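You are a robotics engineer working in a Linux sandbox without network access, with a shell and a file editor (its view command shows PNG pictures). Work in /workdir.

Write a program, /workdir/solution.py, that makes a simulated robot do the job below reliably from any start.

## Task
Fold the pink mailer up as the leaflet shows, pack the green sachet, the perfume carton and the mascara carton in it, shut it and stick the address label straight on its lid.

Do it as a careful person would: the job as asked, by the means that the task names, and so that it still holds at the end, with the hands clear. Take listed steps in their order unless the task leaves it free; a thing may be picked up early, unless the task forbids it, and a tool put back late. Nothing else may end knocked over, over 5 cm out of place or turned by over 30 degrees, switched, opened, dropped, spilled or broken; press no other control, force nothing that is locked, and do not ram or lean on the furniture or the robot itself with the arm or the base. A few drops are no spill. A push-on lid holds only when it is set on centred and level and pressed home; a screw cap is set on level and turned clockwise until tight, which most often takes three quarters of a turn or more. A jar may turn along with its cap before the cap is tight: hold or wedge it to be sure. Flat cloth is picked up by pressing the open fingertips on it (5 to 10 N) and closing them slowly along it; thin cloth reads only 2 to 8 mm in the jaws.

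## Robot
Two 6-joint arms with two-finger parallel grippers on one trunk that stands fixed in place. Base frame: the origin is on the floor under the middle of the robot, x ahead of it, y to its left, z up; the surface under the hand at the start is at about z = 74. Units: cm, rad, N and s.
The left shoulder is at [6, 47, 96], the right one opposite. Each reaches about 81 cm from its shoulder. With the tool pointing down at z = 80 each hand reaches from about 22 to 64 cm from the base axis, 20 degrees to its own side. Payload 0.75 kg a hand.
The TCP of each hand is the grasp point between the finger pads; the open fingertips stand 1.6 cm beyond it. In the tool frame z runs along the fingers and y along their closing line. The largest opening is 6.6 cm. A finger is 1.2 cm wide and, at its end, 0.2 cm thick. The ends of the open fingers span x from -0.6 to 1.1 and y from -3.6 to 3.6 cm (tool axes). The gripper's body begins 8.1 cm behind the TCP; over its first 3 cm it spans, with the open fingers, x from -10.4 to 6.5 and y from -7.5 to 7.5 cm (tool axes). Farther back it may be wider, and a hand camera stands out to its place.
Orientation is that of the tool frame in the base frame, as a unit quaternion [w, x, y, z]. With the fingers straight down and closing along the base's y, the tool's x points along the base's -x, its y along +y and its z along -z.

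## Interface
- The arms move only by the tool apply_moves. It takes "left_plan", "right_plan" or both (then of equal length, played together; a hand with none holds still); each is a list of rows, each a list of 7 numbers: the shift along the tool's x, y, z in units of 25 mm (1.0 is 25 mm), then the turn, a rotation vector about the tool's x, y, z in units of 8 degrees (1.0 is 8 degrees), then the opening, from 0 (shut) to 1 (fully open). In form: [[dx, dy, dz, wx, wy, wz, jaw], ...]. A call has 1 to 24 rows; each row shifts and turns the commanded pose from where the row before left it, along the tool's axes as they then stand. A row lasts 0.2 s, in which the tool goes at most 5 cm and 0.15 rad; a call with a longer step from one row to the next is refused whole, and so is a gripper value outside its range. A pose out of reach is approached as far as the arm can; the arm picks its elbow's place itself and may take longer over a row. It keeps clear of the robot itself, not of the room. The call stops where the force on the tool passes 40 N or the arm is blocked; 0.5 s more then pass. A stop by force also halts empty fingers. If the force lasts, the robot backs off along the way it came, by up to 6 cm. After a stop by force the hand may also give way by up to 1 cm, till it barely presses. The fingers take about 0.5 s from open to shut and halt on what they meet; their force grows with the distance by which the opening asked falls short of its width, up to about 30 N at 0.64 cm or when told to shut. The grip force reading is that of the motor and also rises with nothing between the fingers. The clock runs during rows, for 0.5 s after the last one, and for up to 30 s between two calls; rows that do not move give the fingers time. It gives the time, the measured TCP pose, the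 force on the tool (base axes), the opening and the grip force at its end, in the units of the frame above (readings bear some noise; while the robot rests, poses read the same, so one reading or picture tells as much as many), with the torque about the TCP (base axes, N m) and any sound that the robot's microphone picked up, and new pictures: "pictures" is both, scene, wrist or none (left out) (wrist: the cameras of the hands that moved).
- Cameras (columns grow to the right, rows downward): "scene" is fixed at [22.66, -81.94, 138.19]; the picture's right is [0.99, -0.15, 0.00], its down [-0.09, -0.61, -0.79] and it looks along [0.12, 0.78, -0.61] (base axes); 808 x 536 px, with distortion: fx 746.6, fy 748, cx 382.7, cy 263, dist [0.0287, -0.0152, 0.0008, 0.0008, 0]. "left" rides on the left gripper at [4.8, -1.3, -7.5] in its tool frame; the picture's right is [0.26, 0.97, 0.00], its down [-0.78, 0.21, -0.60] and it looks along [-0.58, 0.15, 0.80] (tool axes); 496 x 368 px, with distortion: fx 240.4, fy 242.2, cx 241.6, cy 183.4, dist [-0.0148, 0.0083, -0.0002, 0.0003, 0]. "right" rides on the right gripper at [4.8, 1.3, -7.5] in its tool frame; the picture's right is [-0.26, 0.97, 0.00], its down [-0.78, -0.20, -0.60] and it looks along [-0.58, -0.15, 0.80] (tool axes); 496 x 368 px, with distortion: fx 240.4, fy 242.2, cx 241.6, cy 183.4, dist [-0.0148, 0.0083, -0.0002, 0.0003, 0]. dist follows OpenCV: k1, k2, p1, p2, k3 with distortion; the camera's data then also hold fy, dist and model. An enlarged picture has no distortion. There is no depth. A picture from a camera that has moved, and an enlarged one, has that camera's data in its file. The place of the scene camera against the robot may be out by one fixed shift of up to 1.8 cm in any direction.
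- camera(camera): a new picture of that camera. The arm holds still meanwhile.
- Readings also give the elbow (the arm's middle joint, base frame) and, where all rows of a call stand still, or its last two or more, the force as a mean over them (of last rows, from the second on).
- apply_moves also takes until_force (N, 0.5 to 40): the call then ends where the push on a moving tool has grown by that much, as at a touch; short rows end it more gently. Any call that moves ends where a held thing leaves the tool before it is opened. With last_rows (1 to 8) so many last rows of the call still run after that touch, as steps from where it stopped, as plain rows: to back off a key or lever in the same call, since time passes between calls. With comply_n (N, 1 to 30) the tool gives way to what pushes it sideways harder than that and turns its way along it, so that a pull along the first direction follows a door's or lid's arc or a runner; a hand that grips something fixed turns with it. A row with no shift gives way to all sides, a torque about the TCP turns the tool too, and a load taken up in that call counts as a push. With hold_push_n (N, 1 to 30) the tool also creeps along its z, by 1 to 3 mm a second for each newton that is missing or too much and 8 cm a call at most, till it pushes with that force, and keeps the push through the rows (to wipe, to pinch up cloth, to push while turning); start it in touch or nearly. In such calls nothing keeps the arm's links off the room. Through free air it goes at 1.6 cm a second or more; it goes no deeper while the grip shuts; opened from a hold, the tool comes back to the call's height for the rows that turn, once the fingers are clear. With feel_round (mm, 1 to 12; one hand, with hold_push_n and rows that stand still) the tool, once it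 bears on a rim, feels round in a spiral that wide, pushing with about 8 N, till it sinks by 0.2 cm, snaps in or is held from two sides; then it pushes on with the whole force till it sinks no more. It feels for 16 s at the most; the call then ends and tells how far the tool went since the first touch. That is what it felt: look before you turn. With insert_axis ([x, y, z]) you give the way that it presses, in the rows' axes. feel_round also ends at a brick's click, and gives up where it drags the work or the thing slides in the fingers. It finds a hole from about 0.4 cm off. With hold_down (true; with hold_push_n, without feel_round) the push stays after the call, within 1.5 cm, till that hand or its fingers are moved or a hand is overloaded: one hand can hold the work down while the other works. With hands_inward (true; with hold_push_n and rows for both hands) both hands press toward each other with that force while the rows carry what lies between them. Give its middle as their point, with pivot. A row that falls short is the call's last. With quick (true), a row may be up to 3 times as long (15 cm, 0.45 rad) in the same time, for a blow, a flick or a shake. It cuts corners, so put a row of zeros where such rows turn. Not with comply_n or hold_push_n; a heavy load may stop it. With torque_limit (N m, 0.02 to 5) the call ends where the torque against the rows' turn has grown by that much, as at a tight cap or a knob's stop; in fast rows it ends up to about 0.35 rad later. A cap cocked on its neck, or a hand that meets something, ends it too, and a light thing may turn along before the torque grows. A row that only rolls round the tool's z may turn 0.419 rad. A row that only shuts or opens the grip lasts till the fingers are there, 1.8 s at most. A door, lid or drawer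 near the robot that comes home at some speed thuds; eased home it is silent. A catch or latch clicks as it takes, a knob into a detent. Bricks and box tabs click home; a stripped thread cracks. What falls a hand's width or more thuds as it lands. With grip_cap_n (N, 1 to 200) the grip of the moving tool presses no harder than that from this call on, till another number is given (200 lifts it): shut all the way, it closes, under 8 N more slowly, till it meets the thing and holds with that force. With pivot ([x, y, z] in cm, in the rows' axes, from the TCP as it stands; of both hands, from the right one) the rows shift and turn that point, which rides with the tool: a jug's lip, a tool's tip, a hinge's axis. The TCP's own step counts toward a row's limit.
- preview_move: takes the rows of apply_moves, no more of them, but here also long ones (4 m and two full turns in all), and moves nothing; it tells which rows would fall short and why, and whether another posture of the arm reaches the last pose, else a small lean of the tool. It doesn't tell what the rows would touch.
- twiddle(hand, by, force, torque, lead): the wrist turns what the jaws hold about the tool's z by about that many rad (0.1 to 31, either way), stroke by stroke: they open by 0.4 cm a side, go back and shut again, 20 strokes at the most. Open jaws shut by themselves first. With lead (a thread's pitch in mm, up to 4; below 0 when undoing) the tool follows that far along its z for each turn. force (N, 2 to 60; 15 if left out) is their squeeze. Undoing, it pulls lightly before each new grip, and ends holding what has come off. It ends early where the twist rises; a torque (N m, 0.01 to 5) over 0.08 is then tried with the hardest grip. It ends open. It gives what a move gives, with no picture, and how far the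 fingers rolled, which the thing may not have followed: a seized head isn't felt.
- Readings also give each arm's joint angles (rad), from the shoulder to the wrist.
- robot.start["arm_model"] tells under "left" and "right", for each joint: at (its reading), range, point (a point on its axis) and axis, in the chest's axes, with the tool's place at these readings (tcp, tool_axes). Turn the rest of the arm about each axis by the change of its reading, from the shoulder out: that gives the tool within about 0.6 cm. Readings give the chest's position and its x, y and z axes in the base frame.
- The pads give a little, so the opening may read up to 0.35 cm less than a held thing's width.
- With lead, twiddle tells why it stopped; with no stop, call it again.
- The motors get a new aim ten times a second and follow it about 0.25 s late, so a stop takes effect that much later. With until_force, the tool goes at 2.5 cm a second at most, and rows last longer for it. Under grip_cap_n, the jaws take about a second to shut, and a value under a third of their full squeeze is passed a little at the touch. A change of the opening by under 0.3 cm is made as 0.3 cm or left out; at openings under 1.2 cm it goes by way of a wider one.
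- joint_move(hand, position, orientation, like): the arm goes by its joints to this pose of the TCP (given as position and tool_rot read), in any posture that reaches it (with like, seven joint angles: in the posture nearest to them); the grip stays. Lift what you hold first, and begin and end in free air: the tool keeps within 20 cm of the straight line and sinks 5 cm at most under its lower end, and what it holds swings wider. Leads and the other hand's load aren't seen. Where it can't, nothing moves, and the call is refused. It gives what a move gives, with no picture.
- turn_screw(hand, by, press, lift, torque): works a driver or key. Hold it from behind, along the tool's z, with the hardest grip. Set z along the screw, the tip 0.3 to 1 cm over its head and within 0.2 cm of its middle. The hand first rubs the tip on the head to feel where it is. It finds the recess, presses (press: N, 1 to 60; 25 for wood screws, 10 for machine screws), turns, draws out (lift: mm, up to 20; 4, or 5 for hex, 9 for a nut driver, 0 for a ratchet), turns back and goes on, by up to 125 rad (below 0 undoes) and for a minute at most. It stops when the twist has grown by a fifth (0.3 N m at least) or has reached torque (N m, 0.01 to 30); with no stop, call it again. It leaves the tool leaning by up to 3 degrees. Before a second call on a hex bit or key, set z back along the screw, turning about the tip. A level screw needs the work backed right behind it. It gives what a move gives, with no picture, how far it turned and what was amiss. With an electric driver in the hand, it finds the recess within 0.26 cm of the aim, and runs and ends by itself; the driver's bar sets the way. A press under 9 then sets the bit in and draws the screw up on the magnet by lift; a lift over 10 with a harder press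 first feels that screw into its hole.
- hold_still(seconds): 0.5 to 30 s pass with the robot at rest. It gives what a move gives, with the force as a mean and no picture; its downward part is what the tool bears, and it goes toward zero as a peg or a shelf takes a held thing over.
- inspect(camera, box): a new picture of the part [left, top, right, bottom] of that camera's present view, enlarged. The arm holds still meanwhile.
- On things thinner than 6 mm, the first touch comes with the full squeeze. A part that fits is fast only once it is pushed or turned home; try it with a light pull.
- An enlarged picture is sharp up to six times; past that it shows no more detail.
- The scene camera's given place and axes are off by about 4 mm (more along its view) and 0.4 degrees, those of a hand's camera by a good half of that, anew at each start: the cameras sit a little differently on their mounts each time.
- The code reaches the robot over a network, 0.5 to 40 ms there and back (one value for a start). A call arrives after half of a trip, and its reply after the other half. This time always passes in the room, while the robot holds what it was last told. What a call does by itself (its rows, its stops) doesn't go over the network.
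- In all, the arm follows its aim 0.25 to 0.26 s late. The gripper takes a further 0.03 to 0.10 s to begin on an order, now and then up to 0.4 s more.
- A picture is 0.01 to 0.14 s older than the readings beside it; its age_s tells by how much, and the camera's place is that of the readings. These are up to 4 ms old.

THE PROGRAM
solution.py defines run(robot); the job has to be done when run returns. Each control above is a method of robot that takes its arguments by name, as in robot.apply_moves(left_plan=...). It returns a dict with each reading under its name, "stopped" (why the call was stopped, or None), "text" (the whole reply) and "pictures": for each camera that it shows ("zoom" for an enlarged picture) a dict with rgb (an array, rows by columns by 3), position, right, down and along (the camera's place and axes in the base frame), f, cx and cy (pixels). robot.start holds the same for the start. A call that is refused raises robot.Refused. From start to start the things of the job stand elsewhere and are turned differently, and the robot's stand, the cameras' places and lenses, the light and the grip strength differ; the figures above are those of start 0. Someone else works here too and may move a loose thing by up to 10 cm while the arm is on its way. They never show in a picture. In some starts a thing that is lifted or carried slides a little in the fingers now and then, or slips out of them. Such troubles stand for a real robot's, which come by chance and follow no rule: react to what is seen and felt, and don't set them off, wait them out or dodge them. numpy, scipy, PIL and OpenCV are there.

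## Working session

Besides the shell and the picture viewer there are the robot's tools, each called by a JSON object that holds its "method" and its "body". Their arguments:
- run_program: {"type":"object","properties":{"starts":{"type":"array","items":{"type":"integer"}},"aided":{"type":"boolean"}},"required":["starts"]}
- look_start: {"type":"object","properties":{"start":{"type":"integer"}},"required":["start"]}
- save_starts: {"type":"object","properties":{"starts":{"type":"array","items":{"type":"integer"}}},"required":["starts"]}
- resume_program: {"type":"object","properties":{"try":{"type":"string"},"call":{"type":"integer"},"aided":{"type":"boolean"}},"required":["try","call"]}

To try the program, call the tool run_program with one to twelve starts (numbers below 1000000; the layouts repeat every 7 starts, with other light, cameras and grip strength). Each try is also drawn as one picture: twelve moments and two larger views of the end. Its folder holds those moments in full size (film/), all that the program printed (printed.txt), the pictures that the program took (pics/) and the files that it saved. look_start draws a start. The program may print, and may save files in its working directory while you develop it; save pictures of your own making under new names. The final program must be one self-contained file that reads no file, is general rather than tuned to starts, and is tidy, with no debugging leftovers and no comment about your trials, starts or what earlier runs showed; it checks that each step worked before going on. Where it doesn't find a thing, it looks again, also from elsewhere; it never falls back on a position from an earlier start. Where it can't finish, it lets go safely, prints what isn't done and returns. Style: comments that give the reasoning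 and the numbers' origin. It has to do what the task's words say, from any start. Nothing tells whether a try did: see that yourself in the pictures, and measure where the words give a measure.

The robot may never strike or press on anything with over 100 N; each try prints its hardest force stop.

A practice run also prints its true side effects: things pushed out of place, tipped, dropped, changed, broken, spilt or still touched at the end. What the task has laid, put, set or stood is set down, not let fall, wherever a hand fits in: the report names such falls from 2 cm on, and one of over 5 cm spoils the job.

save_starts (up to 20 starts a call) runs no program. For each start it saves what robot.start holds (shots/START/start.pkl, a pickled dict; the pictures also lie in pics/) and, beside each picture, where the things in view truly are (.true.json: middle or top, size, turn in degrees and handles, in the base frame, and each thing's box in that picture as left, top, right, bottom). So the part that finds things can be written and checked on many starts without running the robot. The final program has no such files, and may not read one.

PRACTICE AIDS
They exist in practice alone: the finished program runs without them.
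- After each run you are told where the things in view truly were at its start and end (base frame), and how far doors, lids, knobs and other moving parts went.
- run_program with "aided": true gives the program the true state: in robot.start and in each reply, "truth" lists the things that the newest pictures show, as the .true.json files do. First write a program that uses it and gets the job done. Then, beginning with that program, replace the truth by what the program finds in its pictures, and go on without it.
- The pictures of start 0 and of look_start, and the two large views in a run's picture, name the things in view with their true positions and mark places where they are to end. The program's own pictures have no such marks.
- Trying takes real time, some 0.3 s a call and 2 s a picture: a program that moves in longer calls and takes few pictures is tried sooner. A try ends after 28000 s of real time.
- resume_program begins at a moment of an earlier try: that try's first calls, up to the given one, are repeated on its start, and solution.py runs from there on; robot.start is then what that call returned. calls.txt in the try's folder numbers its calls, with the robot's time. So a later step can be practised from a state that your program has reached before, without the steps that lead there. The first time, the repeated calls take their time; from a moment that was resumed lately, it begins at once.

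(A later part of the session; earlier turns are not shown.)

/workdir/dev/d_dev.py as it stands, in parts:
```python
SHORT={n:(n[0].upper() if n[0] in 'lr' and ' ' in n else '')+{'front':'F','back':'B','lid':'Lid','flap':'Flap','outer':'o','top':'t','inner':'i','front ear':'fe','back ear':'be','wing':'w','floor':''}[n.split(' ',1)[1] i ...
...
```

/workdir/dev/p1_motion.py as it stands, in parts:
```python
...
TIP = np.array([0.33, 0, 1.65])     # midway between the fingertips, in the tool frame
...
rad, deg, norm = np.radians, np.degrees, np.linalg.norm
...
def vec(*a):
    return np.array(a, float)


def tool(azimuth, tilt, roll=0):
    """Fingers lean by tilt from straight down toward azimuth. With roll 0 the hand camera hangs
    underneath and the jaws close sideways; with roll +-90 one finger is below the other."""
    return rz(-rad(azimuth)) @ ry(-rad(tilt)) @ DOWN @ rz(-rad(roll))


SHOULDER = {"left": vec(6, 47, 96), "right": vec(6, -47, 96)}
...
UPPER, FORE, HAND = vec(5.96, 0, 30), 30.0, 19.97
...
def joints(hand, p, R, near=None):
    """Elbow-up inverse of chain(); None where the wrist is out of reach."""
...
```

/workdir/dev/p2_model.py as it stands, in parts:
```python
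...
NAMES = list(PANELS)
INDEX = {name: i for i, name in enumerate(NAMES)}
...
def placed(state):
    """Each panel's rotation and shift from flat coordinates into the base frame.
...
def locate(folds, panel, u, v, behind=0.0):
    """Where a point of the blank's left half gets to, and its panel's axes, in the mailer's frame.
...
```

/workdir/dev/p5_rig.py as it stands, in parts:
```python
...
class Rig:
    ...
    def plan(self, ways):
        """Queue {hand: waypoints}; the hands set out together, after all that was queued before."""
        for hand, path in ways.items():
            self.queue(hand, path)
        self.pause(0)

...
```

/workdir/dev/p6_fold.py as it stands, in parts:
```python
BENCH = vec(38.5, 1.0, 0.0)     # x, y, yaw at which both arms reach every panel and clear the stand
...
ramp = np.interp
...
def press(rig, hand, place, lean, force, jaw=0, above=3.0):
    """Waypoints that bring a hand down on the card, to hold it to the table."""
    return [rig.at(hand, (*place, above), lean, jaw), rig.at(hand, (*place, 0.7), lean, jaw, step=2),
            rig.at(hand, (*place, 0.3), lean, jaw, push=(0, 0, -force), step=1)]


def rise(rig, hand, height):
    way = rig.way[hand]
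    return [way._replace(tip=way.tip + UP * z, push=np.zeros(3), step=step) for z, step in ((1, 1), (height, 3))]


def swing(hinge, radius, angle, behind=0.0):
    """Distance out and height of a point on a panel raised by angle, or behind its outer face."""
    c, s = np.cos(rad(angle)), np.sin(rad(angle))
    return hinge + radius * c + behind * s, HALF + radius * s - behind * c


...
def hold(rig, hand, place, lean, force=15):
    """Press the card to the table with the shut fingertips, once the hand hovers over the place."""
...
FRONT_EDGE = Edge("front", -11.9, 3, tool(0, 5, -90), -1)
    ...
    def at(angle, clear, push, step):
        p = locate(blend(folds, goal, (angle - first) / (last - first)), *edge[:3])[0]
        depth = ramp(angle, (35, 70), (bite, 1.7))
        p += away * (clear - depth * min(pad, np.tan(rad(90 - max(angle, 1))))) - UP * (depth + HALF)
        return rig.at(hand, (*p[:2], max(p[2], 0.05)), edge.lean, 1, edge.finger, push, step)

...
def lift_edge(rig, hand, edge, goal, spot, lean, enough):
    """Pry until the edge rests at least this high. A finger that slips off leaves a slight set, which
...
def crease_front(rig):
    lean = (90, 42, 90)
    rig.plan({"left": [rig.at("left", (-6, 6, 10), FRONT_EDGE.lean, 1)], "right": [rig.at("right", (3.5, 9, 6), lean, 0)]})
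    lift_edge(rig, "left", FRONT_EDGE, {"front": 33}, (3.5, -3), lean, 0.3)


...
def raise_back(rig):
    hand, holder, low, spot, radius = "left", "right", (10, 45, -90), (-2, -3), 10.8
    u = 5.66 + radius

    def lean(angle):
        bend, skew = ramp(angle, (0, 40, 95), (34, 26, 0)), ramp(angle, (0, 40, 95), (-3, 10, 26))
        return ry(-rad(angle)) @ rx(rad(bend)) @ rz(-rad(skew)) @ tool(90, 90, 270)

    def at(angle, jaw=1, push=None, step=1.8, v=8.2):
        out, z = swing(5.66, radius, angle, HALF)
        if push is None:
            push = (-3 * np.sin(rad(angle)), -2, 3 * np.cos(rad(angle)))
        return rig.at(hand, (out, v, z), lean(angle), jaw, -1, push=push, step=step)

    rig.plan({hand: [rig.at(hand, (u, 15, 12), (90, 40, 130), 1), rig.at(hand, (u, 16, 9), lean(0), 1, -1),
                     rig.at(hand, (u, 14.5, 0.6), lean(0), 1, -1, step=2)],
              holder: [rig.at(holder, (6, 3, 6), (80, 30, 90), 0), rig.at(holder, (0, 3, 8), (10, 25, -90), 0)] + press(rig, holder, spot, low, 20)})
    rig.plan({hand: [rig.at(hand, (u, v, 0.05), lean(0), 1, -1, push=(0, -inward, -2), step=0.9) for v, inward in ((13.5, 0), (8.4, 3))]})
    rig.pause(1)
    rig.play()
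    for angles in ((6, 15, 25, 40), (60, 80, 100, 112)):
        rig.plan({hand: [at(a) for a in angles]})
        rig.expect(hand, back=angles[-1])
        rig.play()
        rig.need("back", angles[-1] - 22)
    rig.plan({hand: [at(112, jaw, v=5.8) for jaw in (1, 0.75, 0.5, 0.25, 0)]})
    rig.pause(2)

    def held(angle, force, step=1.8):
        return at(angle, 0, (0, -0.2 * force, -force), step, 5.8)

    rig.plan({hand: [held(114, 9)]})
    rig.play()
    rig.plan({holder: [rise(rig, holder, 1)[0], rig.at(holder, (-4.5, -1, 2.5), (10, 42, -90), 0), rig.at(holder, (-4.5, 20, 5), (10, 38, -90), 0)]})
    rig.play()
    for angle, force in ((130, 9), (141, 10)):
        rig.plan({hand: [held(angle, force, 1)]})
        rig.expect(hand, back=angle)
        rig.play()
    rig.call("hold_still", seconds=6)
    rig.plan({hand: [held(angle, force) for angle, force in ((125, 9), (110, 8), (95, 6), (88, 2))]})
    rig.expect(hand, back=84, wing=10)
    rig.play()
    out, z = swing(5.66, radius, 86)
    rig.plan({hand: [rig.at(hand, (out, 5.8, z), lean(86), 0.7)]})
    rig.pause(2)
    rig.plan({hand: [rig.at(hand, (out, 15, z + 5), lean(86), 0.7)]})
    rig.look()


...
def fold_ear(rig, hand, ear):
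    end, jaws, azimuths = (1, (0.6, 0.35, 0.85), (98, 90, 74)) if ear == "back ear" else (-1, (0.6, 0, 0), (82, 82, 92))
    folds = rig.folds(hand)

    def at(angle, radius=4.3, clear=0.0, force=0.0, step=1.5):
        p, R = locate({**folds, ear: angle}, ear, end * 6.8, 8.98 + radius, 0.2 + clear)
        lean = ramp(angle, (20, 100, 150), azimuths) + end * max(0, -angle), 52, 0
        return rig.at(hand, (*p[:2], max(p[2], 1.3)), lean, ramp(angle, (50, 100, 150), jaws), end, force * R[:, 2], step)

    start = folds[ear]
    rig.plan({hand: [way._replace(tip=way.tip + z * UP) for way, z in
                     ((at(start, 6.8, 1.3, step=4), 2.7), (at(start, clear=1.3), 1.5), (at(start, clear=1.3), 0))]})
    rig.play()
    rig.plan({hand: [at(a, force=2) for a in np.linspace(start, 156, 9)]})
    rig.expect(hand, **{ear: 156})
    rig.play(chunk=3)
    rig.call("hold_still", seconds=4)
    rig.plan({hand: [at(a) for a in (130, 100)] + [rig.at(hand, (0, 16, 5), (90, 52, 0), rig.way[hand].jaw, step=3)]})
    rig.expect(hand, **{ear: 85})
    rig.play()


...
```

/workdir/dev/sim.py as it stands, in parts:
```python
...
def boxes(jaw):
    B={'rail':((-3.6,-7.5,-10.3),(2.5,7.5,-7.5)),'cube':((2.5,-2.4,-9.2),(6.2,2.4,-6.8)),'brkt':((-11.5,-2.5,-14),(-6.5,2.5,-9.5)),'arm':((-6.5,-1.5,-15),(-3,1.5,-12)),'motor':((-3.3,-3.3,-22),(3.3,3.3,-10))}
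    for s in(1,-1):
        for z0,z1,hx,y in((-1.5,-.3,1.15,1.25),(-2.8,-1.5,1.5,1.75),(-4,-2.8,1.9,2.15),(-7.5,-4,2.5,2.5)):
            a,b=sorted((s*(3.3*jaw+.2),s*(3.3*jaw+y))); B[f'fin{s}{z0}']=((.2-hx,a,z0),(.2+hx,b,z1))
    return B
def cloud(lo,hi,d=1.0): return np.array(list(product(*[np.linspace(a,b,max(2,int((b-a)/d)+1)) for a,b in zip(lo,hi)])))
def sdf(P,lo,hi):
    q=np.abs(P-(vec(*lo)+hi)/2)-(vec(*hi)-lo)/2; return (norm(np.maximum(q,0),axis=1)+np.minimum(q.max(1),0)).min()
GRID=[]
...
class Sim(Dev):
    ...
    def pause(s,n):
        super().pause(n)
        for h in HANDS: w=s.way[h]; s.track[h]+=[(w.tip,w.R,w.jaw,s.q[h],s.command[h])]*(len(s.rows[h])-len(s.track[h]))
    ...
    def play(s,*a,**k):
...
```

```bash
cd /workdir/dev; cat d_dev.py s1.py s3.py sim.py chk.sh mk.sh q.py mont.py v0.py
```

```text
SHORT={n:(n[0].upper() if n[0] in 'lr' and ' ' in n else '')+{'front':'F','back':'B','lid':'Lid','flap':'Flap','outer':'o','top':'t','inner':'i','front ear':'fe','back ear':'be','wing':'w','floor':''}[n.split(' ',1)[1] if ' ' in n else n] for n in NAMES}
def fmt(v): return ' '.join(f'{a:.1f}' for a in v)
def angles(st): return ' '.join(f'{SHORT[n]}={deg(st[5+i]):.0f}' for i,n in enumerate(NAMES) if i and abs(deg(st[5+i]))>1.5)
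class Dev(Rig):
    """aided harness: truth for the mailer, vision for the arms, resumable"""
    verbose=True
    def __init__(s,robot):
        s.n=0; s.hist=[]; s.true=np.zeros(22); s.shift=np.zeros(3); s.memo={}
        super().__init__(robot)
        if robot.start['clock']>0:
            best=None
            for f in sorted(glob.glob('/workdir/runs/*/hist2.pkl'))[-40:]:
                for e in pickle.load(open(f,'rb')):
                    d=abs(e[0]-robot.start['clock'])*.1+np.abs(np.array(e[1])-robot.start['left_position']).sum()+np.abs(np.array(e[2])-robot.start['right_position']).sum()
                    if best is None or d<=best[0]: best=(d,e)
            d=pickle.loads(best[1][3]); print('resume',round(best[0],2),best[1][4])
            s.belief.x,s.belief.cov=d.pop('x'),d.pop('cov'); s.way={h:Way(*w) for h,w in d.pop('way').items()}; s.__dict__.update(d)
        s.upd()
    def upd(s):
        if 'truth' in s.last: s.true=truth_state(s.last['truth'],s.true)
    def mark(s,name):
        d=dict(x=s.belief.x,cov=s.belief.cov,way={h:tuple(w) for h,w in s.way.items()},**{k:getattr(s,k) for k in('command','q','lag','true','shift','memo','n')})
        s.hist.append((s.last['clock'],s.last['left_position'],s.last['right_position'],pickle.dumps(d),name)); pickle.dump(s.hist,open('hist2.pkl','wb'))
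        print('== mark',name,'call',s.n,'t',s.last['clock'])
    def call(s,name,**k):
        r=super().call(name,**k); s.n+=1; s.upd()
        if r.get('pictures'): pickle.dump({**{k:v for k,v in s.last.items() if k!='arm_model'},'x':s.belief.x.copy(),'cov':s.belief.cov.copy(),'true':s.true.copy(),'shift':s.shift},open(f'pic{s.n:03d}.pkl','wb'))
        extra=[l for l in r['text'].split('\n') if any(w in l for w in('short','stopped','sound','click','heard'))]
        if extra: print('  !!',extra)
        if s.verbose and name=='apply_moves':
            o,B=s.frame(); line=f"{s.n} {s.last['clock']:.1f}"
            for h in HANDS:
                if np.abs(np.array(k[h+'_plan'])[:,:6]).sum()>0: line+=f" {h[0]} {fmt((s.pose(h)[0]-o)@B*vec(1,SIDE[h],1))} F {' '.join('%.0f'%f for f in s.last[h+'_wrist_force']@B*vec(1,SIDE[h],1))} w{s.last[h+'_grip_width']:.1f};"
            m=[t for t in s.last.get('truth',[]) if t['name']=='pink mailer']
            print(line,angles(s.true),'|',fmt(s.true[:3]*vec(1,1,57.3)),*[f"z{t['centre'][2]} t{t['tilt']}" for t in m if t['tilt'] or t['centre'][2]>74.2])
        return r
    log=[]
    def play(s,*a,**k):
        super().play(*a,**k)
        for h in HANDS:
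            q=read_joints(s.last,h); s.log.append((s.n,h,joints(h,*s.command[h],q),q,s.last[h+'_wrist_force'],s.last[h+'_ft_torque'],tuple(s.way[h]),s.pose(h)[0],s.q[h].copy()))
        pickle.dump(s.log,open('log.pkl','wb'))
    def sync(s):
        s.belief.x[BOX]=s.true; s.belief.x[:3]+=s.shift
    def start(s):
        B=s.belief; V=s.views()
        for v in V:
            if v.hand: B.sight_fingers(v)
        B.x[:3]=B.locate_flat(V)[1]
        B.x,B.cov=B.fit(V,None,[B.swivel(v,B.x,9 if v.hand else 2) for v in V],(1.5,1.2,1,.8,.6,.4,.3,.2,.2))
        for place,lean in (((4,13,16),(90,15,90)),((4,12,14),(90,60,170))):
            s.plan({h:[s.at(h,place,lean,1,frame=(s.frame()[0],np.eye(3)))] for h in HANDS}); s.play('wrist'); V=s.views()
            B.x,B.cov=B.fit(V,None,[B.swivel(v,B.x,4) for v in V])
        s.shift=B.x[:3]-s.true[:3]; print('shift',s.shift)
    def ang(s,n): return deg(s.true[5+INDEX[n]])
    def expect(s,hand,**k): pass
    def expect_pose(s,p): pass
    def touch(s,h,z):
        x=s.belief.x.copy(); z0=s.pose(h)[0][2]; super().touch(h,z); s.shift=s.shift+(s.belief.x-x)[:3]; print('  touch',h,'%.2f -> %.2f'%(z0-74,s.pose(h)[0][2]-74))
    pics='both'
    def look(s):
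        s.play(s.pics); s.sync()
    def need(s,n,lo):
        if s.ang(n)<lo: s.play('both'); print('FAILED',n,s.ang(n),lo); raise SystemExit
    def steps(s,*L):
        for name,f in L:
            if name in s.memo: continue
            try: f()
            except SystemExit: return
            except Blocked as e: print('BLOCKED',e); s.play('both'); return
            s.memo[name]=1; s.mark(name)
def square(b):
    for i in range(3):
        if norm((b.belief.x[:3]-BENCH)*(1,1,20))>.8: square_up(b)
def run(robot):
    b=Dev(robot)
    b.steps(('cal',b.start),('square',lambda:square(b)),('front1',lambda:crease_front(b)),
      ('wing',lambda:crease_wing(b)),('back',lambda:raise_back(b)),('front',lambda:raise_front(b)),
      ('earsL',lambda:fold_ears(b,'left')),('earsR',lambda:fold_ears(b,'right')),
      ('sideL',lambda:roll_side(b,'left')),('sideR',lambda:roll_side(b,'right')))
def run(robot):
    b=Dev(robot); P=b.play
    def play(*a,**k):
        if b.n>=22 and b.n<34: k['chunk']=2; a=('both',)
        P(*a,**k)
    b.play=play
    b.steps(('back',lambda:raise_back(b)))
"""offline check: python dev/sim.py script.py [layout] ; prints reach, singularity and clearances of every play()"""
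import sys,json,glob
for f in ('p1_motion','p2_model','p3_view','p4_belief','p5_rig','p6_fold','d_truth','d_dev'): exec(compile(open(f'/workdir/dev/{f}.py').read(),f,'exec'))
def boxes(jaw):
    B={'rail':((-3.6,-7.5,-10.3),(2.5,7.5,-7.5)),'cube':((2.5,-2.4,-9.2),(6.2,2.4,-6.8)),'brkt':((-11.5,-2.5,-14),(-6.5,2.5,-9.5)),'arm':((-6.5,-1.5,-15),(-3,1.5,-12)),'motor':((-3.3,-3.3,-22),(3.3,3.3,-10))}
    for s in(1,-1):
        for z0,z1,hx,y in((-1.5,-.3,1.15,1.25),(-2.8,-1.5,1.5,1.75),(-4,-2.8,1.9,2.15),(-7.5,-4,2.5,2.5)):
            a,b=sorted((s*(3.3*jaw+.2),s*(3.3*jaw+y))); B[f'fin{s}{z0}']=((.2-hx,a,z0),(.2+hx,b,z1))
    return B
def cloud(lo,hi,d=1.0): return np.array(list(product(*[np.linspace(a,b,max(2,int((b-a)/d)+1)) for a,b in zip(lo,hi)])))
def sdf(P,lo,hi):
    q=np.abs(P-(vec(*lo)+hi)/2)-(vec(*hi)-lo)/2; return (norm(np.maximum(q,0),axis=1)+np.minimum(q.max(1),0)).min()
GRID=[]
for o,(n,off) in zip(OUTLINE,SIDES):
    g=cloud(o.min(0),o.max(0),.6); g=g[(g@n.T>=off-.02).all(1)]; GRID.append(np.r_[np.unique(g,axis=0),o])
OBS={'stand':cloud((10,-50,80),(17.5,50,83.3),2),'block':cloud((26,-40,76.4),(54,-26.5,76.4),2),'cartons':cloud((29,-39,78.1),(44,-28,78.1),1.5),'sachet':cloud((45,-37,76),(51,-29,82.4),1.5),'feeder':cloud((31,32,74),(54,46,81.5),2),'leaflet':cloud((66,-20,74),(66,20,74),2)}
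class Fake:
    class Refused(Exception): pass
    def __init__(s): s.start=pickle.load(open('/workdir/shots/2/start.pkl','rb'))
class Sim(Dev):
    def __init__(s,robot):
        super().__init__(robot); s.track={h:[] for h in HANDS}; s.t=0; s.true[:3]=[float(a) for a in (sys.argv[2].split(',') if len(sys.argv)>2 else (36,2,0))]; s.true[2]=rad(s.true[2]); s.sync()
    def start(s):
        s.plan({h:[s.at(h,(4,12,14),(90,60,170),1,frame=(s.frame()[0],np.eye(3)))] for h in HANDS}); s.play()
    def mark(s,n): print('==',n,'t %.0f'%s.t)
    def add_row(s,h,tip,R,jaw,push):
        super().add_row(h,tip,R,jaw,push); s.track[h]+=[(tip,R,jaw,s.q[h],s.command[h])]*(len(s.rows[h])-len(s.track[h]))
    def pause(s,n):
        super().pause(n)
        for h in HANDS: w=s.way[h]; s.track[h]+=[(w.tip,w.R,w.jaw,s.q[h],s.command[h])]*(len(s.rows[h])-len(s.track[h]))
    def call(s,*a,**k): return {'stopped':None,'text':''}
    def play(s,*a,**k):
        s.pause(0)
        n=len(s.rows['left']); s.t+=n*.2+.5*np.ceil(n/24); R,t=placed(s.true); before=getattr(s,'shape',s.true.copy()); s.shape=s.true.copy()
        out={}
        def note(key,d,i):
            if d<out.get(key,(9,))[0]: out[key]=(d,i)
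        for i in sorted(set(list(range(0,n,2))+[n-1])) if n else []:
            for h in HANDS:
                tip,A,jaw,q,C=s.track[h][i]; p=tip-A@TIP; Bx=boxes(jaw); loc=lambda P:(P-p)@A
                note(h[0]+' q5',abs(q[4])*3,i); note(h[0]+' reach',60-norm(p-HAND*A[:,2]-SHOULDER[h])-1,i); note(h[0]+' q46',(3.03-max(abs(q[3]),abs(q[5])))*6,i)
                if i: note(h[0]+' qdot',3-10*abs(q-s.track[h][i-1][3]).max()+1,i)
                o=HANDS[h=='left']; t2,A2,j2,_,C2=s.track[o][i]; other=np.concatenate([cloud(*b,2) for b in boxes(j2).values()])@A2.T+t2-A2@TIP
                oc=((other-t2+A2@TIP)@A2@C2[1].T+C2[0]-C[0])@C[1]
                for nm,(lo,hi) in Bx.items():
                    nm=nm[:3] if nm[:3]=='fin' else nm
                    note(f'{h[0]} {nm}-table',(cloud(lo,hi,99)@A.T+p)[:,2].min()-74+(.6 if nm=='fin' else 0),i)
                    if h=='left': note(f'l {nm}-other',sdf(loc(other),lo,hi),i); note(f'l {nm}-cmd',sdf(oc,lo,hi)-.5,i)
                    for on,P in OBS.items(): note(f'{h[0]} {nm}-{on}',sdf(loc(P),lo,hi),i)
                    if i==n-1 or s.whole:
                        for j in range(17):
                            if abs(R[j,2,2])<.999 or t[j,2]>75: note(f'{h[0]} {nm}-{SHORT[NAMES[j]]}',sdf(loc(GRID[j]@R[j].T+t[j]),lo,hi)-.15,i)
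        fr=sys._getframe(1); fr=fr.f_back if fr.f_code.co_name=='look' else fr
        if any(d<0.8 for d,i in out.values()): print(f'{fr.f_code.co_name}:{fr.f_lineno} rows {n}',' '.join(f'[{k} {d:.1f}@{i}]' for k,(d,i) in out.items() if d<0.8))
        s.rows={h:[] for h in HANDS}; s.track={h:[] for h in HANDS}
    whole=True
    def touch(s,*a): pass
    def expect_pose(s,p): s.true[:3]=p
    def expect(s,hand,**k):
        for n,a in k.items(): s.true[5+panel_index(hand,n.replace('_',' '))]=rad(a)
Dev=Sim; OFFLINE=True; VAR=int(os.environ.get("V",2))
exec(compile(open(sys.argv[1]).read(),'script','exec')); run(Fake())
#!/bin/bash
cd /workdir/dev; python sim.py $1 ${2:-37,-1.5,5} 2>&1 | sed -E 's/ \[[lr] fin-[A-Za-z]{1,3} (0\.[0-9]|-0\.[0-4])@[0-9]+\]//g' | grep -v 'rows [0-9]*$' | cut -c1-300
#!/bin/bash
# dev build: parts + aided harness + script
cd /workdir/dev; cat p1_motion.py p2_model.py p3_view.py p4_belief.py p5_rig.py p6_fold.py d_truth.py d_dev.py > ../solution.py
echo "OFFLINE=False; VAR=int(os.getcwd().split('start')[-1])" >> ../solution.py; cat "$@" >> ../solution.py
import sys
for f in ('p1_motion','p2_model'): exec(open(f'/workdir/dev/{f}.py').read())
np.set_printoptions(precision=0, suppress=True, linewidth=170)
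def Q(place,lean,B=(38.5,1)):
    R=tool(*lean) if isinstance(lean,tuple) else lean
    q=joints('left',vec(B[0]+place[0],B[1]+place[1],74+place[2])-R@TIP,R)
    print(place,lean if isinstance(lean,tuple) else '',None if q is None else deg(q))
if __name__=='__main__':
    for a in sys.argv[1:]: Q(*eval(a))
import sys,cv2,numpy as np,glob
# usage: mont.py cols width files...
cols=int(sys.argv[1]); W=int(sys.argv[2]); ims=[]
for f in sys.argv[3:]:
    i=cv2.imread(f); h=int(i.shape[0]*W/i.shape[1]); i=cv2.resize(i,(W,h),interpolation=cv2.INTER_AREA)
    cv2.putText(i,f.split('/')[-1][:-4],(3,12),0,0.4,(0,255,255),1); ims.append(i)
rows=[]
for k in range(0,len(ims),cols):
    r=ims[k:k+cols]; H=max(i.shape[0] for i in r)
    r=[np.pad(i,((0,H-i.shape[0]),(0,0),(0,0))) for i in r]; r+= [np.zeros((H,W,3),np.uint8)]*(cols-len(r)); rows.append(np.hstack(r))
cv2.imwrite('/workdir/dev/m.png',np.vstack(rows))
import sys,glob,json,pickle,time
exec(open('/workdir/dev/p1_motion.py').read()); exec(open('/workdir/dev/p2_model.py').read())
np.set_printoptions(precision=2, suppress=True, linewidth=170)
def loadpic(f):
    d=json.load(open(f.replace('.png','.json'))); d={k:np.array(v) if isinstance(v,list) else v for k,v in d.items()}
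    d['rgb']=cv2.imread(f)[:,:,::-1].copy(); return d
exec(open('/workdir/dev/p3_view.py').read()); exec(open('/workdir/dev/p4_belief.py').read())
TN={'front wall':'front','back wall':'back','lid':'lid','tuck flap':'flap'}
for h in HANDS: TN.update({h+' outer wall':h+' outer',h+' wall top':h+' top',h+' inner wall':h+' inner',h+' front ear':h+' front ear',h+' back ear':h+' back ear',h+' lid wing':h+' wing'})
def truth_state(T,st=None):
    st=np.zeros(22) if st is None else st.copy()
    D={t['name']:t for t in T}
    for n,t in D.items():
        if n[12:] in TN: st[5+INDEX[TN[n[12:]]]]=rad(t['now'])
        elif 'now' in t: print('unknown',n)
    if 'pink mailer' in D:
        m=D['pink mailer']; st[:4]=*m['centre'][:2],rad(m['yaw']+90),0
        A=[np.zeros(2)];B=[m['centre'][:2]]
        R,t=placed(np.r_[0,0,0,0,0,0,st[6:]])
        for n,x in D.items():
            if n[12:] in TN:
                i=INDEX[TN[n[12:]]]
                if 'ear' in n or 'wing' in n: continue
                A.append((R[i]@HINGE[i]+t[i])[:2]);B.append(x['pivot'][:2])
        if len(A)>4 and m['tilt']<1:
            A=np.array(A)@[1,1j];B=np.array(B)@[1,1j]
            y=np.angle(((B-B.mean())*np.conj(A-A.mean())).sum()); c=B.mean()-np.exp(1j*y)*A.mean(); st[:3]=c.real,c.imag,y
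    return st
def draw(view,state,z=2,off=True):
    im=cv2.resize(view.rgb[:,:,::-1],None,fx=z,fy=z,interpolation=cv2.INTER_CUBIC)
    R,t=placed(state); k,P,px,n,g=rims_seen(view,state,R,t)
    if len(k)==0: return im
    o,occ=find_edges(view,px,n,np.full(len(k),3.0))
    for p,oo,c in zip(px,o,occ):
        cv2.circle(im,tuple(np.round(((p+.5)*z-.5)*8).astype(int)),10,(255,128,0) if c else (0,0,255) if np.isnan(oo) else (0,255,0),-1,cv2.LINE_AA,3)
    return im
def pnp(view,state,pos=1.5,ang=0.07):
    """free camera; returns residual info"""
    e0,A0=view.eye.copy(),view.axes.copy(); R,t=placed(state)
    # coarse: rotate camera to maximise silhouette agreement
    best=None
    k,P,px,n,g=rims_seen(view,state,R,t); out=np.einsum('nij,nj->ni',R[RIM_PANEL[k]],RIM_OUT[k])
    m=cv2.GaussianBlur((view.pink*2.-1).astype(np.float32)*(view.robot==0),(0,0),3)
    for a in np.arange(-7,7.1,1):
      for b in np.arange(-7,7.1,1):
        for c in np.arange(-6,6.1,3):
            view.axes=A0@rotv(rad([a,b,c])); p,_=view.project(P); ok=view.inside(p)
            s=((view.sample((p-4*n)[None],m)-view.sample((p+4*n)[None],m))[0]*ok).sum()
            if best is None or s>best[0]: best=(s,view.axes)
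    view.axes=best[1]
    W=np.diag([1/pos**2]*3+[1/ang**2]*3)
    for reach in (12,10,8,6,4,3,2.5,2.5,2.5):
        k,P,px,n,g=rims_seen(view,state,R,t)
        o,occ=find_edges(view,px,n,np.full(len(k),float(reach))); ok=~np.isnan(o)
        J=-np.c_[g,np.cross(P-view.eye,g)][ok]; r=o[ok]; d=np.zeros(6)
        x=np.r_[view.eye-e0,logr(view.axes@A0.T)]
        for it in range(4):
            w=1/(1+((r-J@d)/(reach/4))**2)
            H=J.T@(J*w[:,None])+W; d=np.linalg.solve(H,J.T@(w*r)-W@x)
        view.eye=view.eye+d[:3]; view.axes=rotv(d[3:])@view.axes
    return dict(k=k[ok],r=r-J@d,g=g[ok],n=ok.sum(),N=(~occ).sum(),cov=np.linalg.inv(H),e0=e0,A0=A0)

def views_of(r,names=('scene','left','right')):
    return [View(p,*((c,read_joints(r,c)) if c in HANDS else ())) for c,p in r['pictures'].items() if c in names]
```

```bash
cd /workdir; cat runs/030_start1/printed.txt | tail -40; ls runs/030_start1 runs/030_start1/pics | head -100
```

```text
resume 0.1 wing
19 48.8 l 16.3 14.0 11.7 F 8 -2 -3 w6.6; r -1.6 -2.8 0.5 F -2 6 3 w0.0; F=11 Lw=36 | 38.0 1.1 0.6
20 52.5 l 16.4 6.5 2.8 F -7 8 5 w6.6; r -1.6 -2.8 0.3 F -2 1 25 w0.0; F=11 Lw=36 | 38.0 1.1 0.6
21 54.4 l 11.9 6.5 9.2 F 8 -0 -6 w6.6; F=11 B=39 Lid=5 Lw=36 | 38.0 1.1 0.7
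22 57.1 l -2.0 7.8 9.1 F 6 -1 -5 w6.6; F=11 B=112 Lid=5 Lw=36 | 38.0 1.1 0.6
23 58.1 l -1.9 5.4 9.2 F -3 5 3 w6.6; F=11 B=111 Lid=5 Lw=36 | 38.0 1.1 0.6
24 59.0 l -0.8 5.0 9.7 F -4 2 3 w3.4; F=11 B=113 Lid=5 Lw=34 | 38.0 1.1 0.6
25 59.9 l 0.9 5.1 10.4 F -3 2 5 w0.2; F=11 B=114 Lw=6 | 38.0 1.1 0.6
26 60.8 F=11 B=114 Lw=6 | 38.0 1.1 0.6
27 62.0 l 0.3 5.1 10.2 F 1 -1 11 w0.2; F=11 B=118 Lid=-2 Lw=5 | 38.0 1.1 0.6
28 62.7 F=11 B=118 Lid=-2 Lw=5 | 38.0 1.1 0.5
29 63.7 r -1.7 -2.8 0.3 F 5 -12 -4 w0.0; F=11 B=118 Lid=-2 Lw=5 | 37.9 1.0 0.6
30 64.6 r -3.4 -1.1 2.4 F 9 -16 -9 w0.0; F=10 B=127 Lid=2 Lo=3 Lbe=-4 | 36.2 -0.7 1.0 z75.9 t14
31 65.6 r -3.9 6.5 3.2 F 3 -6 -4 w0.0; F=10 B=104 Lid=7 | 35.6 -1.8 0.0 z74.4 t2
32 66.5 r -4.1 13.2 4.4 F 3 -5 -3 w0.0; F=10 B=104 Lid=6 | 35.6 -1.8 1.0 z74.4 t2
33 67.4 r -4.1 20.1 5.3 F 2 -4 -4 w0.0; F=10 B=104 Lid=6 | 35.6 -1.8 1.0 z74.4 t2
34 68.1 F=10 B=104 Lid=6 | 35.5 -1.8 1.0 z74.4 t2
35 69.5 l -2.1 5.9 7.3 F 2 -1 4 w0.2; F=10 B=104 Lid=6 Lw=-2 | 35.3 -1.8 0.5
36 70.7 l -3.4 5.9 6.1 F 3 -1 5 w0.2; F=10 B=104 Lid=6 Lbe=-2 | 35.5 -1.8 0.2
38 80.0 l 5.8 5.7 10.8 F -5 2 3 w0.2; F=10 B=78 Lw=11 | 36.9 -1.8 -7.0 z75.9 t10
39 81.9 l 6.3 14.9 16.2 F 5 -3 -4 w4.6; F=10 B=78 Lw=12 | 36.5 -1.8 -4.9
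== mark back call 39 t 81.9
runs/030_start1:
calls.txt
film
film.png
hist2.pkl
log.pkl
pic028.pkl
pic034.pkl
pic039.pkl
pics
printed.txt
solution.py

runs/030_start1/pics:
026_left.json
026_left.png
026_right.json
026_right.png
026_scene.json
026_scene.png
039_left.json
039_left.png
039_right.json
039_right.png
039_scene.json
039_scene.png
045_left.json
045_left.png
045_right.json
045_right.png
045_scene.json
045_scene.png
051_left.json
051_left.png
051_right.json
051_right.png
051_scene.json
051_scene.png
```

```bash
cd /workdir; python dev/mont.py 3 600 runs/030_start1/pics/039_{scene,left,right}.png runs/030_start1/pics/045_{scene,left,right}.png
```

```text
(no output)
```

View /workdir/dev/m.png

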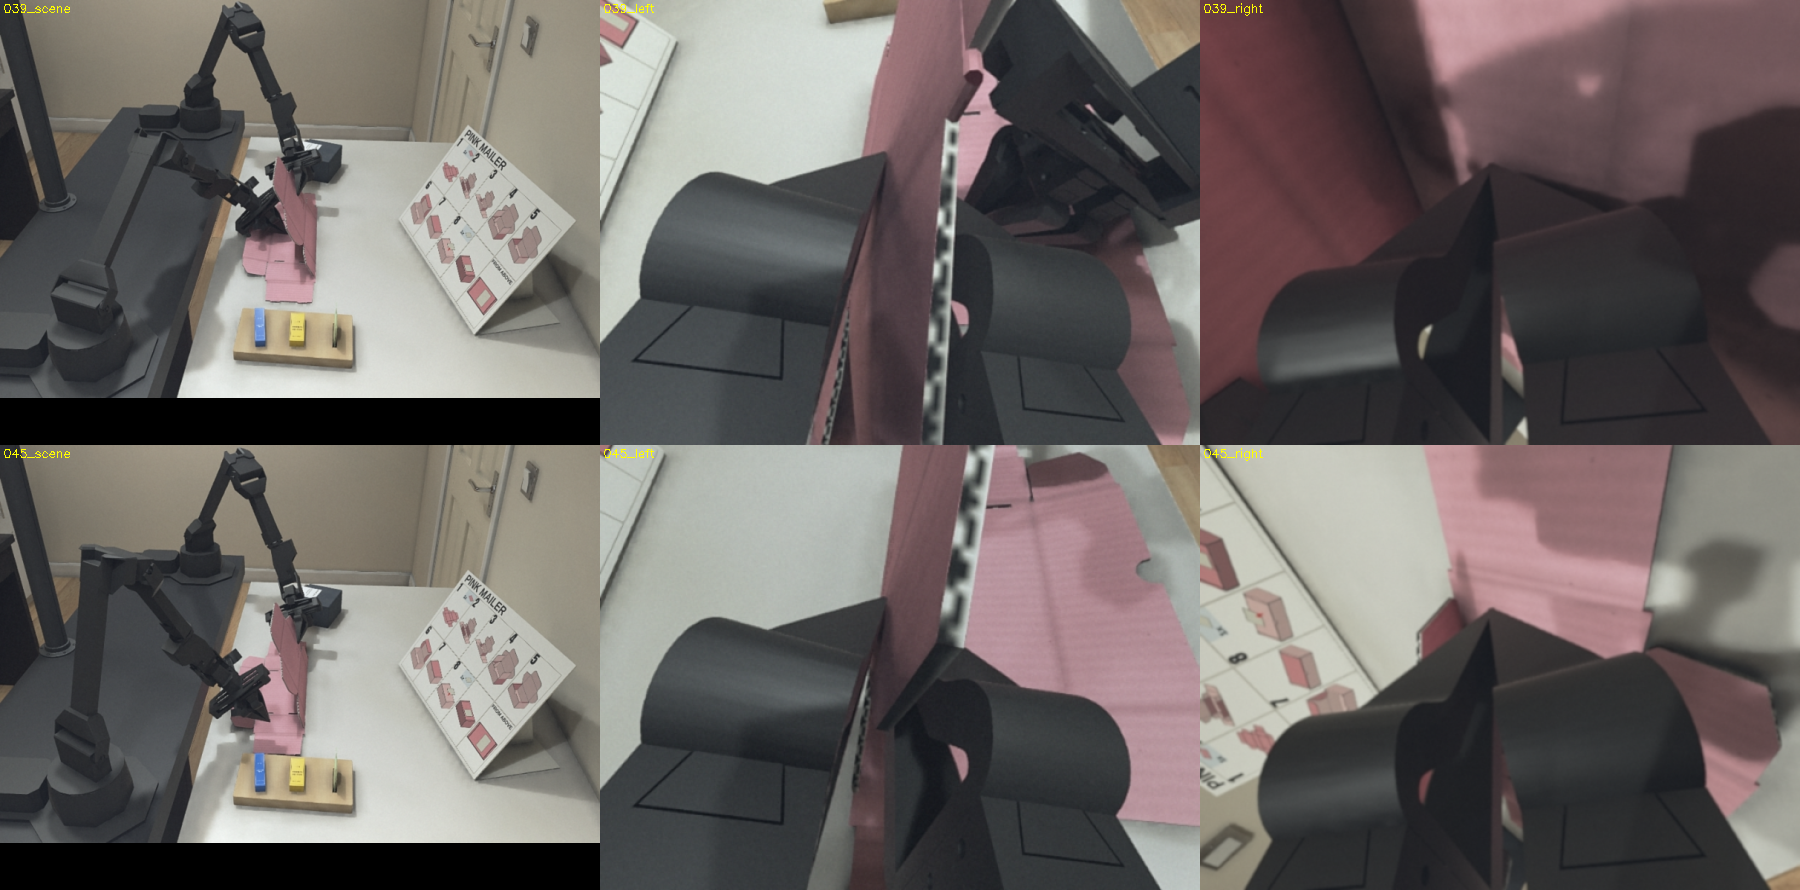

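```bash
cd /workdir/dev
python - <<'E'
s=open('p6_fold.py').read()
s=s.replace('''    lean = (90, 42, 90)
    rig.plan({"left": [rig.at("left", (-6, 6, 10), FRONT_EDGE.lean, 1)], "right": [rig.at("right", (3.5, 9, 6), lean, 0)]})
    lift_edge(rig, "left", FRONT_EDGE, {"front": 33}, (3.5, -3), lean, 0.3)''','''    lean = (95, 44, 90)
    rig.plan({"left": [rig.at("left", (-6, 6, 10), FRONT_EDGE.lean, 1)], "right": [rig.at("right", (4.5, 9, 6), lean, 0)]})
    lift_edge(rig, "left", FRONT_EDGE, {"front": 33}, (4.5, -0.5), lean, 0.3)''')
s=s.replace('''(10, 45, -90), (-2, -3), 10.8''','''(10, 45, -90), (0.5, -3), 10.8''')
s=s.replace('''rig.at(holder, (0, 3, 8), (10, 25, -90), 0)] + press(rig, holder, spot, low, 20)})
''','''rig.at(holder, (0, 3, 8), (10, 25, -90), 0), rig.at(holder, (*spot, 3), low, 0)]})
    hold(rig, holder, spot, low, 13)
''')
s=s.replace('(60, 80, 100, 112)','(60, 78, 93, 104)').replace('at(112, jaw, v=5.8)','at(104, jaw, v=5.8)').replace('held(114, 9)','held(106, 9)')
s=s.replace('''    rig.plan({holder: [rise(rig, holder, 1)[0], rig.at(holder, (-4.5, -1, 2.5), (10, 42, -90), 0), rig.at(holder, (-4.5, 20, 5), (10, 38, -90), 0)]})
''','''    rig.plan({holder: rise(rig, holder, 1)})
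    rig.pause(1)
    rig.play()
    rig.plan({holder: [rig.at(holder, (-4.5, -1, 2.5), (10, 42, -90), 0), rig.at(holder, (-4.5, 20, 5), (10, 38, -90), 0)]})
''')
s=s.replace("for angle, force in ((130, 9), (141, 10)):","for angle, force in ((125, 9), (141, 10)):")
s=s.replace("(95, 6), (88, 2))","(95, 6), (85, 3))").replace("swing(5.66, radius, 86)","swing(5.66, radius, 84)").replace("lean(86)","lean(84)")
open('p6_fold.py','w').write(s)
E
./chk.sh s1.py
```

```text
== cal t 4
== square t 9
== front1 t 21
== wing t 32
hold:51 rows 36 [r rail-F -0.1@34]
raise_back:173 rows 9 [l fin-table 0.7@8] [l fin-Lw -0.8@8] [r rail-F -0.1@0]
raise_back:177 rows 7 [l rail-Lw -0.5@0] [l cube-Lw 0.7@2] [l fin-Lid -0.5@0] [l fin-Lw -0.5@6] [r rail-F -0.1@0]
raise_back:177 rows 11 [l fin-Lw -1.1@4] [r rail-F -0.1@0]
raise_back:186 rows 10 [l rail-Lw 0.6@9] [l fin-Lw -1.2@8] [r rail-F -0.1@0]
raise_back:189 rows 4 [l rail-cmd 0.5@2] [l rail-Lw 0.6@0] [l fin-Lw -1.2@0] [r rail-F 0.4@0]
raise_back:191 rows 8 [l rail-Lw 0.6@0] [l fin-Lw -1.2@0]
raise_back:195 rows 4 [l rail-Lw 0.7@3] [l fin-Lw -1.2@3]
raise_back:195 rows 4 [l rail-Lw 0.7@3] [l fin-Lid -0.5@2] [l fin-Lw -1.2@3]
raise_back:199 rows 11 [l rail-Lw 0.5@10] [l fin-Lw -1.2@8]
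raise_back:204 rows 6 [l rail-Lw 0.5@0]
== back t 60
pry:107 rows 24 [l brkt-cmd 0.1@6]
raise_front:227 rows 5 [l brkt-cmd 0.6@4]
== front t 79
fold_ear:265 rows 12 [l rail-Lfe -0.1@11] [l rail-Lw -0.9@11]
fold_ear:269 rows 7 [l rail-Lfe -0.1@0] [l rail-Lw -0.9@0] [l fin-Lbe -0.7@0]
fold_ear:269 rows 7 [l rail-Lw 0.7@2] [l fin-Lfe -0.7@0]
== earsL t 102
fold_ear:265 rows 12 [r rail-Rfe -0.1@11] [r rail-Rw -0.4@8]
fold_ear:269 rows 7 [r rail-Rfe -0.1@0] [r rail-Rw -0.3@0] [r fin-Rbe -0.7@0]
fold_ear:269 rows 7 [r fin-Rfe -0.7@0]
== earsR t 123
roll_side:315 rows 13 [l rail-feeder 0.6@0]
roll_side:315 rows 4 [l cube-Lw 0.5@3]
roll_side:315 rows 4 [l cube-Lw 0.3@3]
roll_side:315 rows 1 [l cube-Lw 0.4@0]
roll_side:315 rows 1 [l cube-Lw 0.4@0]
roll_side:317 rows 8 [l cube-Lw 0.4@0]
roll_side:320 rows 1 [l cube-Lw 0.4@0]
roll_side:320 rows 1 [l cube-Lw 0.4@0]
roll_side:320 rows 1 [l cube-Lid 0.8@0] [l cube-Lw 0.3@0]
roll_side:320 rows 1 [l cube-Lid 0.7@0] [l cube-Lw 0.3@0]
roll_side:323 rows 4 [l cube-Lid 0.7@0] [l cube-Lw 0.2@0]
roll_side:327 rows 7 [l cube-Lid 0.7@0] [l cube-Lw 0.2@0]
== sideL t 164
roll_side:320 rows 1 [r cube-Lid 0.8@0] [r cube-Rw 0.8@0]
roll_side:320 rows 1 [r cube-Lid 0.7@0] [r cube-Rw 0.8@0]
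roll_side:323 rows 4 [r cube-Lid 0.7@0] [r cube-Rw 0.7@0]
roll_side:327 rows 7 [r cube-Lid 0.7@0] [r cube-Rw 0.7@0]
== sideR t 205
```

```bash
cd /workdir/dev; python - <<'E'
s=open('p6_fold.py').read()
s=s.replace('''(10, 45, -90), (0.5, -3), 10.8''','''(10, 41, -90), (0.0, -3), 10.8''').replace("(10, 42, -90), 0), rig.at(holder, (-4.5, 20","(10, 40, -90), 0), rig.at(holder, (-4.5, 20")
s=s.replace('''    def at(angle, radius=4.3, clear=0.0, force=0.0, step=1.5):
        p, R = locate({**folds, ear: angle}, ear, end * 6.8, 8.98 + radius, 0.2 + clear)''','''    def at(angle, beyond=0.0, clear=0.0, force=0.0, step=1.5):
        radius = ramp(angle, (100, 150), (4.3, 3.2)) + beyond
        p, R = locate({**folds, ear: angle}, ear, end * 6.8, 8.98 + radius, 0.2 + clear)''').replace("at(start, 6.8, 1.3, step=4)","at(start, 2.5, 1.3, step=4)")
open('p6_fold.py','w').write(s)
E
./chk.sh s1.py | sed -n '5,28p'
```

```text
hold:51 rows 36 [r rail-F 0.7@35]
raise_back:173 rows 9 [l fin-table 0.7@8] [l fin-Lw -0.8@8] [r rail-F 0.7@2]
raise_back:177 rows 7 [l rail-Lw -0.5@0] [l cube-Lw 0.7@2] [l fin-Lid -0.5@0] [l fin-Lw -0.5@6] [r rail-F 0.7@0]
raise_back:177 rows 11 [l fin-Lw -1.1@4] [r rail-F 0.7@0]
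raise_back:186 rows 10 [l rail-Lw 0.6@9] [l fin-other 0.7@2] [l fin-Lw -1.2@8] [r rail-F 0.7@0]
raise_back:189 rows 4 [l rail-cmd 0.2@3] [l rail-Lw 0.6@0] [l fin-Lw -1.2@0]
raise_back:191 rows 8 [l rail-Lw 0.6@0] [l fin-Lw -1.2@0]
raise_back:195 rows 4 [l rail-Lw 0.7@3] [l fin-Lw -1.2@3]
raise_back:195 rows 4 [l rail-Lw 0.7@3] [l fin-Lid -0.5@2] [l fin-Lw -1.2@3]
raise_back:199 rows 11 [l rail-Lw 0.5@10] [l fin-Lw -1.2@8]
raise_back:204 rows 6 [l rail-Lw 0.5@0]
== back t 60
pry:107 rows 24 [l brkt-cmd 0.1@6]
raise_front:227 rows 5 [l brkt-cmd 0.6@4]
== front t 79
fold_ear:266 rows 10 [l rail-Lfe -0.3@9] [l rail-Lw -0.9@9]
fold_ear:270 rows 6 [l rail-Lfe 0.6@0] [l rail-Lw -0.5@0] [l fin-Lbe -0.6@0]
fold_ear:270 rows 7 [l fin-Lfe -0.7@0]
== earsL t 101
fold_ear:266 rows 10 [r rail-Rfe -0.3@9] [r rail-Rw -0.7@9]
fold_ear:270 rows 6 [r rail-Rfe 0.6@0] [r rail-Rw -0.5@0] [r fin-Rbe -0.6@0]
fold_ear:270 rows 7 [r fin-Rfe -0.7@0]
== earsR t 121
roll_side:316 rows 13 [l rail-feeder 0.6@0]
```

```bash
cd /workdir/dev; cat > clr.py <<'E'
"""clearance of one left-hand pose in the box frame (box at BENCH)"""
import sys
src=open('/workdir/dev/sim.py').read().split('class Fake')[0]; exec(src)
np.set_printoptions(precision=1, suppress=True, linewidth=170)
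def state(**f):
    st=np.zeros(22); st[:3]=BENCH
    for n,a in f.items():
        n=n.replace('_',' ')
        for nm in ([n] if n in INDEX else ['left '+n,'right '+n]): st[5+INDEX[nm]]=rad(a)
    return st
def cloud_of(st):
    R,t=placed(st); return {SHORT[NAMES[j]]:GRID[j]@R[j].T+t[j] for j in range(17)}
def clear(C,place,lean,jaw,finger=0,skip=()):
    A=tool(*lean) if isinstance(lean,tuple) else lean
    tip=vec(BENCH[0]+place[0],BENCH[1]+place[1],74+place[2])-A[:,1]*finger*3.3*jaw; p=tip-A@TIP; out={}
    for nm,(lo,hi) in boxes(jaw).items():
        nm=nm[:3] if nm[:3]=='fin' else nm
        d=(cloud(lo,hi,99)@A.T+p)[:,2].min()-74+(.6 if nm=='fin' else 0); out[nm+'-table']=min(d,out.get(nm+'-table',9))
        for k,P in C.items():
            if nm+'-'+k in skip: continue
            out[nm+'-'+k]=min(sdf((P-p)@A,lo,hi)-.15,out.get(nm+'-'+k,9))
    q=joints('left',p,A)
    if q is None: out['reach']=-9
    else: out['q5']=abs(q[4])*3; out['q46']=(3.03-max(abs(q[3]),abs(q[5])))*6; out['reach']=59-norm(p-HAND*A[:,2]-SHOULDER['left'])
    return sorted((round(float(d),1),k) for k,d in out.items())
E
cat > t10.py <<'E'
exec(open('/workdir/dev/clr.py').read())
for ang,r in ((156,3.2),(140,3.5),(120,3.9)):
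  f=dict(front=83,back=82,wing=12,left_back_ear=ang); C=cloud_of(state(**f)); C={k:C[k] for k in('Lw','Lfe','F','B','Lid','Lbe','Lo','Li')}
  p,R=locate({'back':82,'back ear':ang},'back ear',6.8,8.98+r,.2); res=[]
  for az,tilt,roll,jaw in product((60,70,80,90,100),(44,52,58),(-30,-15,0,15,30),(0.3,.6,1)):
    c=clear(C,(*p[:2],1.3),(az,tilt,roll),jaw,1,skip=('fin-Lbe','fin-Lo','fin-Li')); res.append((c[0][0],az,tilt,roll,jaw,c[:3]))
  print(ang,p); [print(x) for x in sorted(res)[::-1][:5]]
E
time python t10.py
```

```text
156 [4.3 6.1 1.5]
(0.4, 70, 58, 15, 0.6, [(0.4, 'fin-B'), (0.6, 'cube-Lo'), (0.6, 'rail-Lfe')])
(0.4, 60, 52, 15, 0.3, [(0.4, 'rail-F'), (0.5, 'cube-Lfe'), (0.7, 'brkt-Lw')])
(0.3, 70, 52, 15, 0.6, [(0.3, 'rail-Lw'), (0.4, 'fin-B'), (0.8, 'fin-Lw')])
(0.2, 70, 58, 15, 0.3, [(0.2, 'brkt-Lw'), (0.4, 'cube-Lo'), (0.4, 'fin-B')])
(0.2, 70, 52, 15, 0.3, [(0.2, 'brkt-Lw'), (0.3, 'rail-Lw'), (0.4, 'fin-B')])
140 [3.4 6.4 1.6]
(0.8, 70, 52, 15, 0.3, [(0.8, 'rail-Lw'), (0.9, 'brkt-Lw'), (1.0, 'rail-Lfe')])
(0.6, 80, 58, 15, 0.6, [(0.6, 'cube-Li'), (0.6, 'rail-Lfe'), (0.8, 'cube-Lo')])
(0.4, 90, 58, 15, 0.6, [(0.4, 'brkt-Lw'), (0.5, 'fin-B'), (0.6, 'cube-Li')])
(0.4, 70, 52, 15, 0.6, [(0.4, 'cube-Lfe'), (0.8, 'rail-Lw'), (0.9, 'fin-Lfe')])
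(0.3, 60, 44, 15, 0.3, [(0.3, 'cube-Lfe'), (0.4, 'rail-Lw'), (0.5, 'brkt-Lid')])
120 [2.4 7.2 1.8]
(1.0, 80, 52, 15, 0.3, [(1.0, 'rail-Lw'), (1.2, 'brkt-Lw'), (1.4, 'rail-Lfe')])
(0.7, 80, 52, 15, 0.6, [(0.7, 'fin-Lfe'), (1.0, 'rail-Lw'), (1.4, 'rail-Lfe')])
(0.6, 90, 58, 15, 0.6, [(0.6, 'cube-Li'), (0.9, 'cube-table'), (1.3, 'brkt-Lw')])
(0.6, 70, 52, 15, 0.3, [(0.6, 'cube-Lfe'), (0.6, 'rail-Lfe'), (1.4, 'fin-Lfe')])
(0.5, 90, 58, 0, 0.6, [(0.5, 'cube-Li'), (0.5, 'rail-Lw'), (0.8, 'cube-table')])
real	0m2.627s
user	0m2.773s
sys	0m0.031s
```

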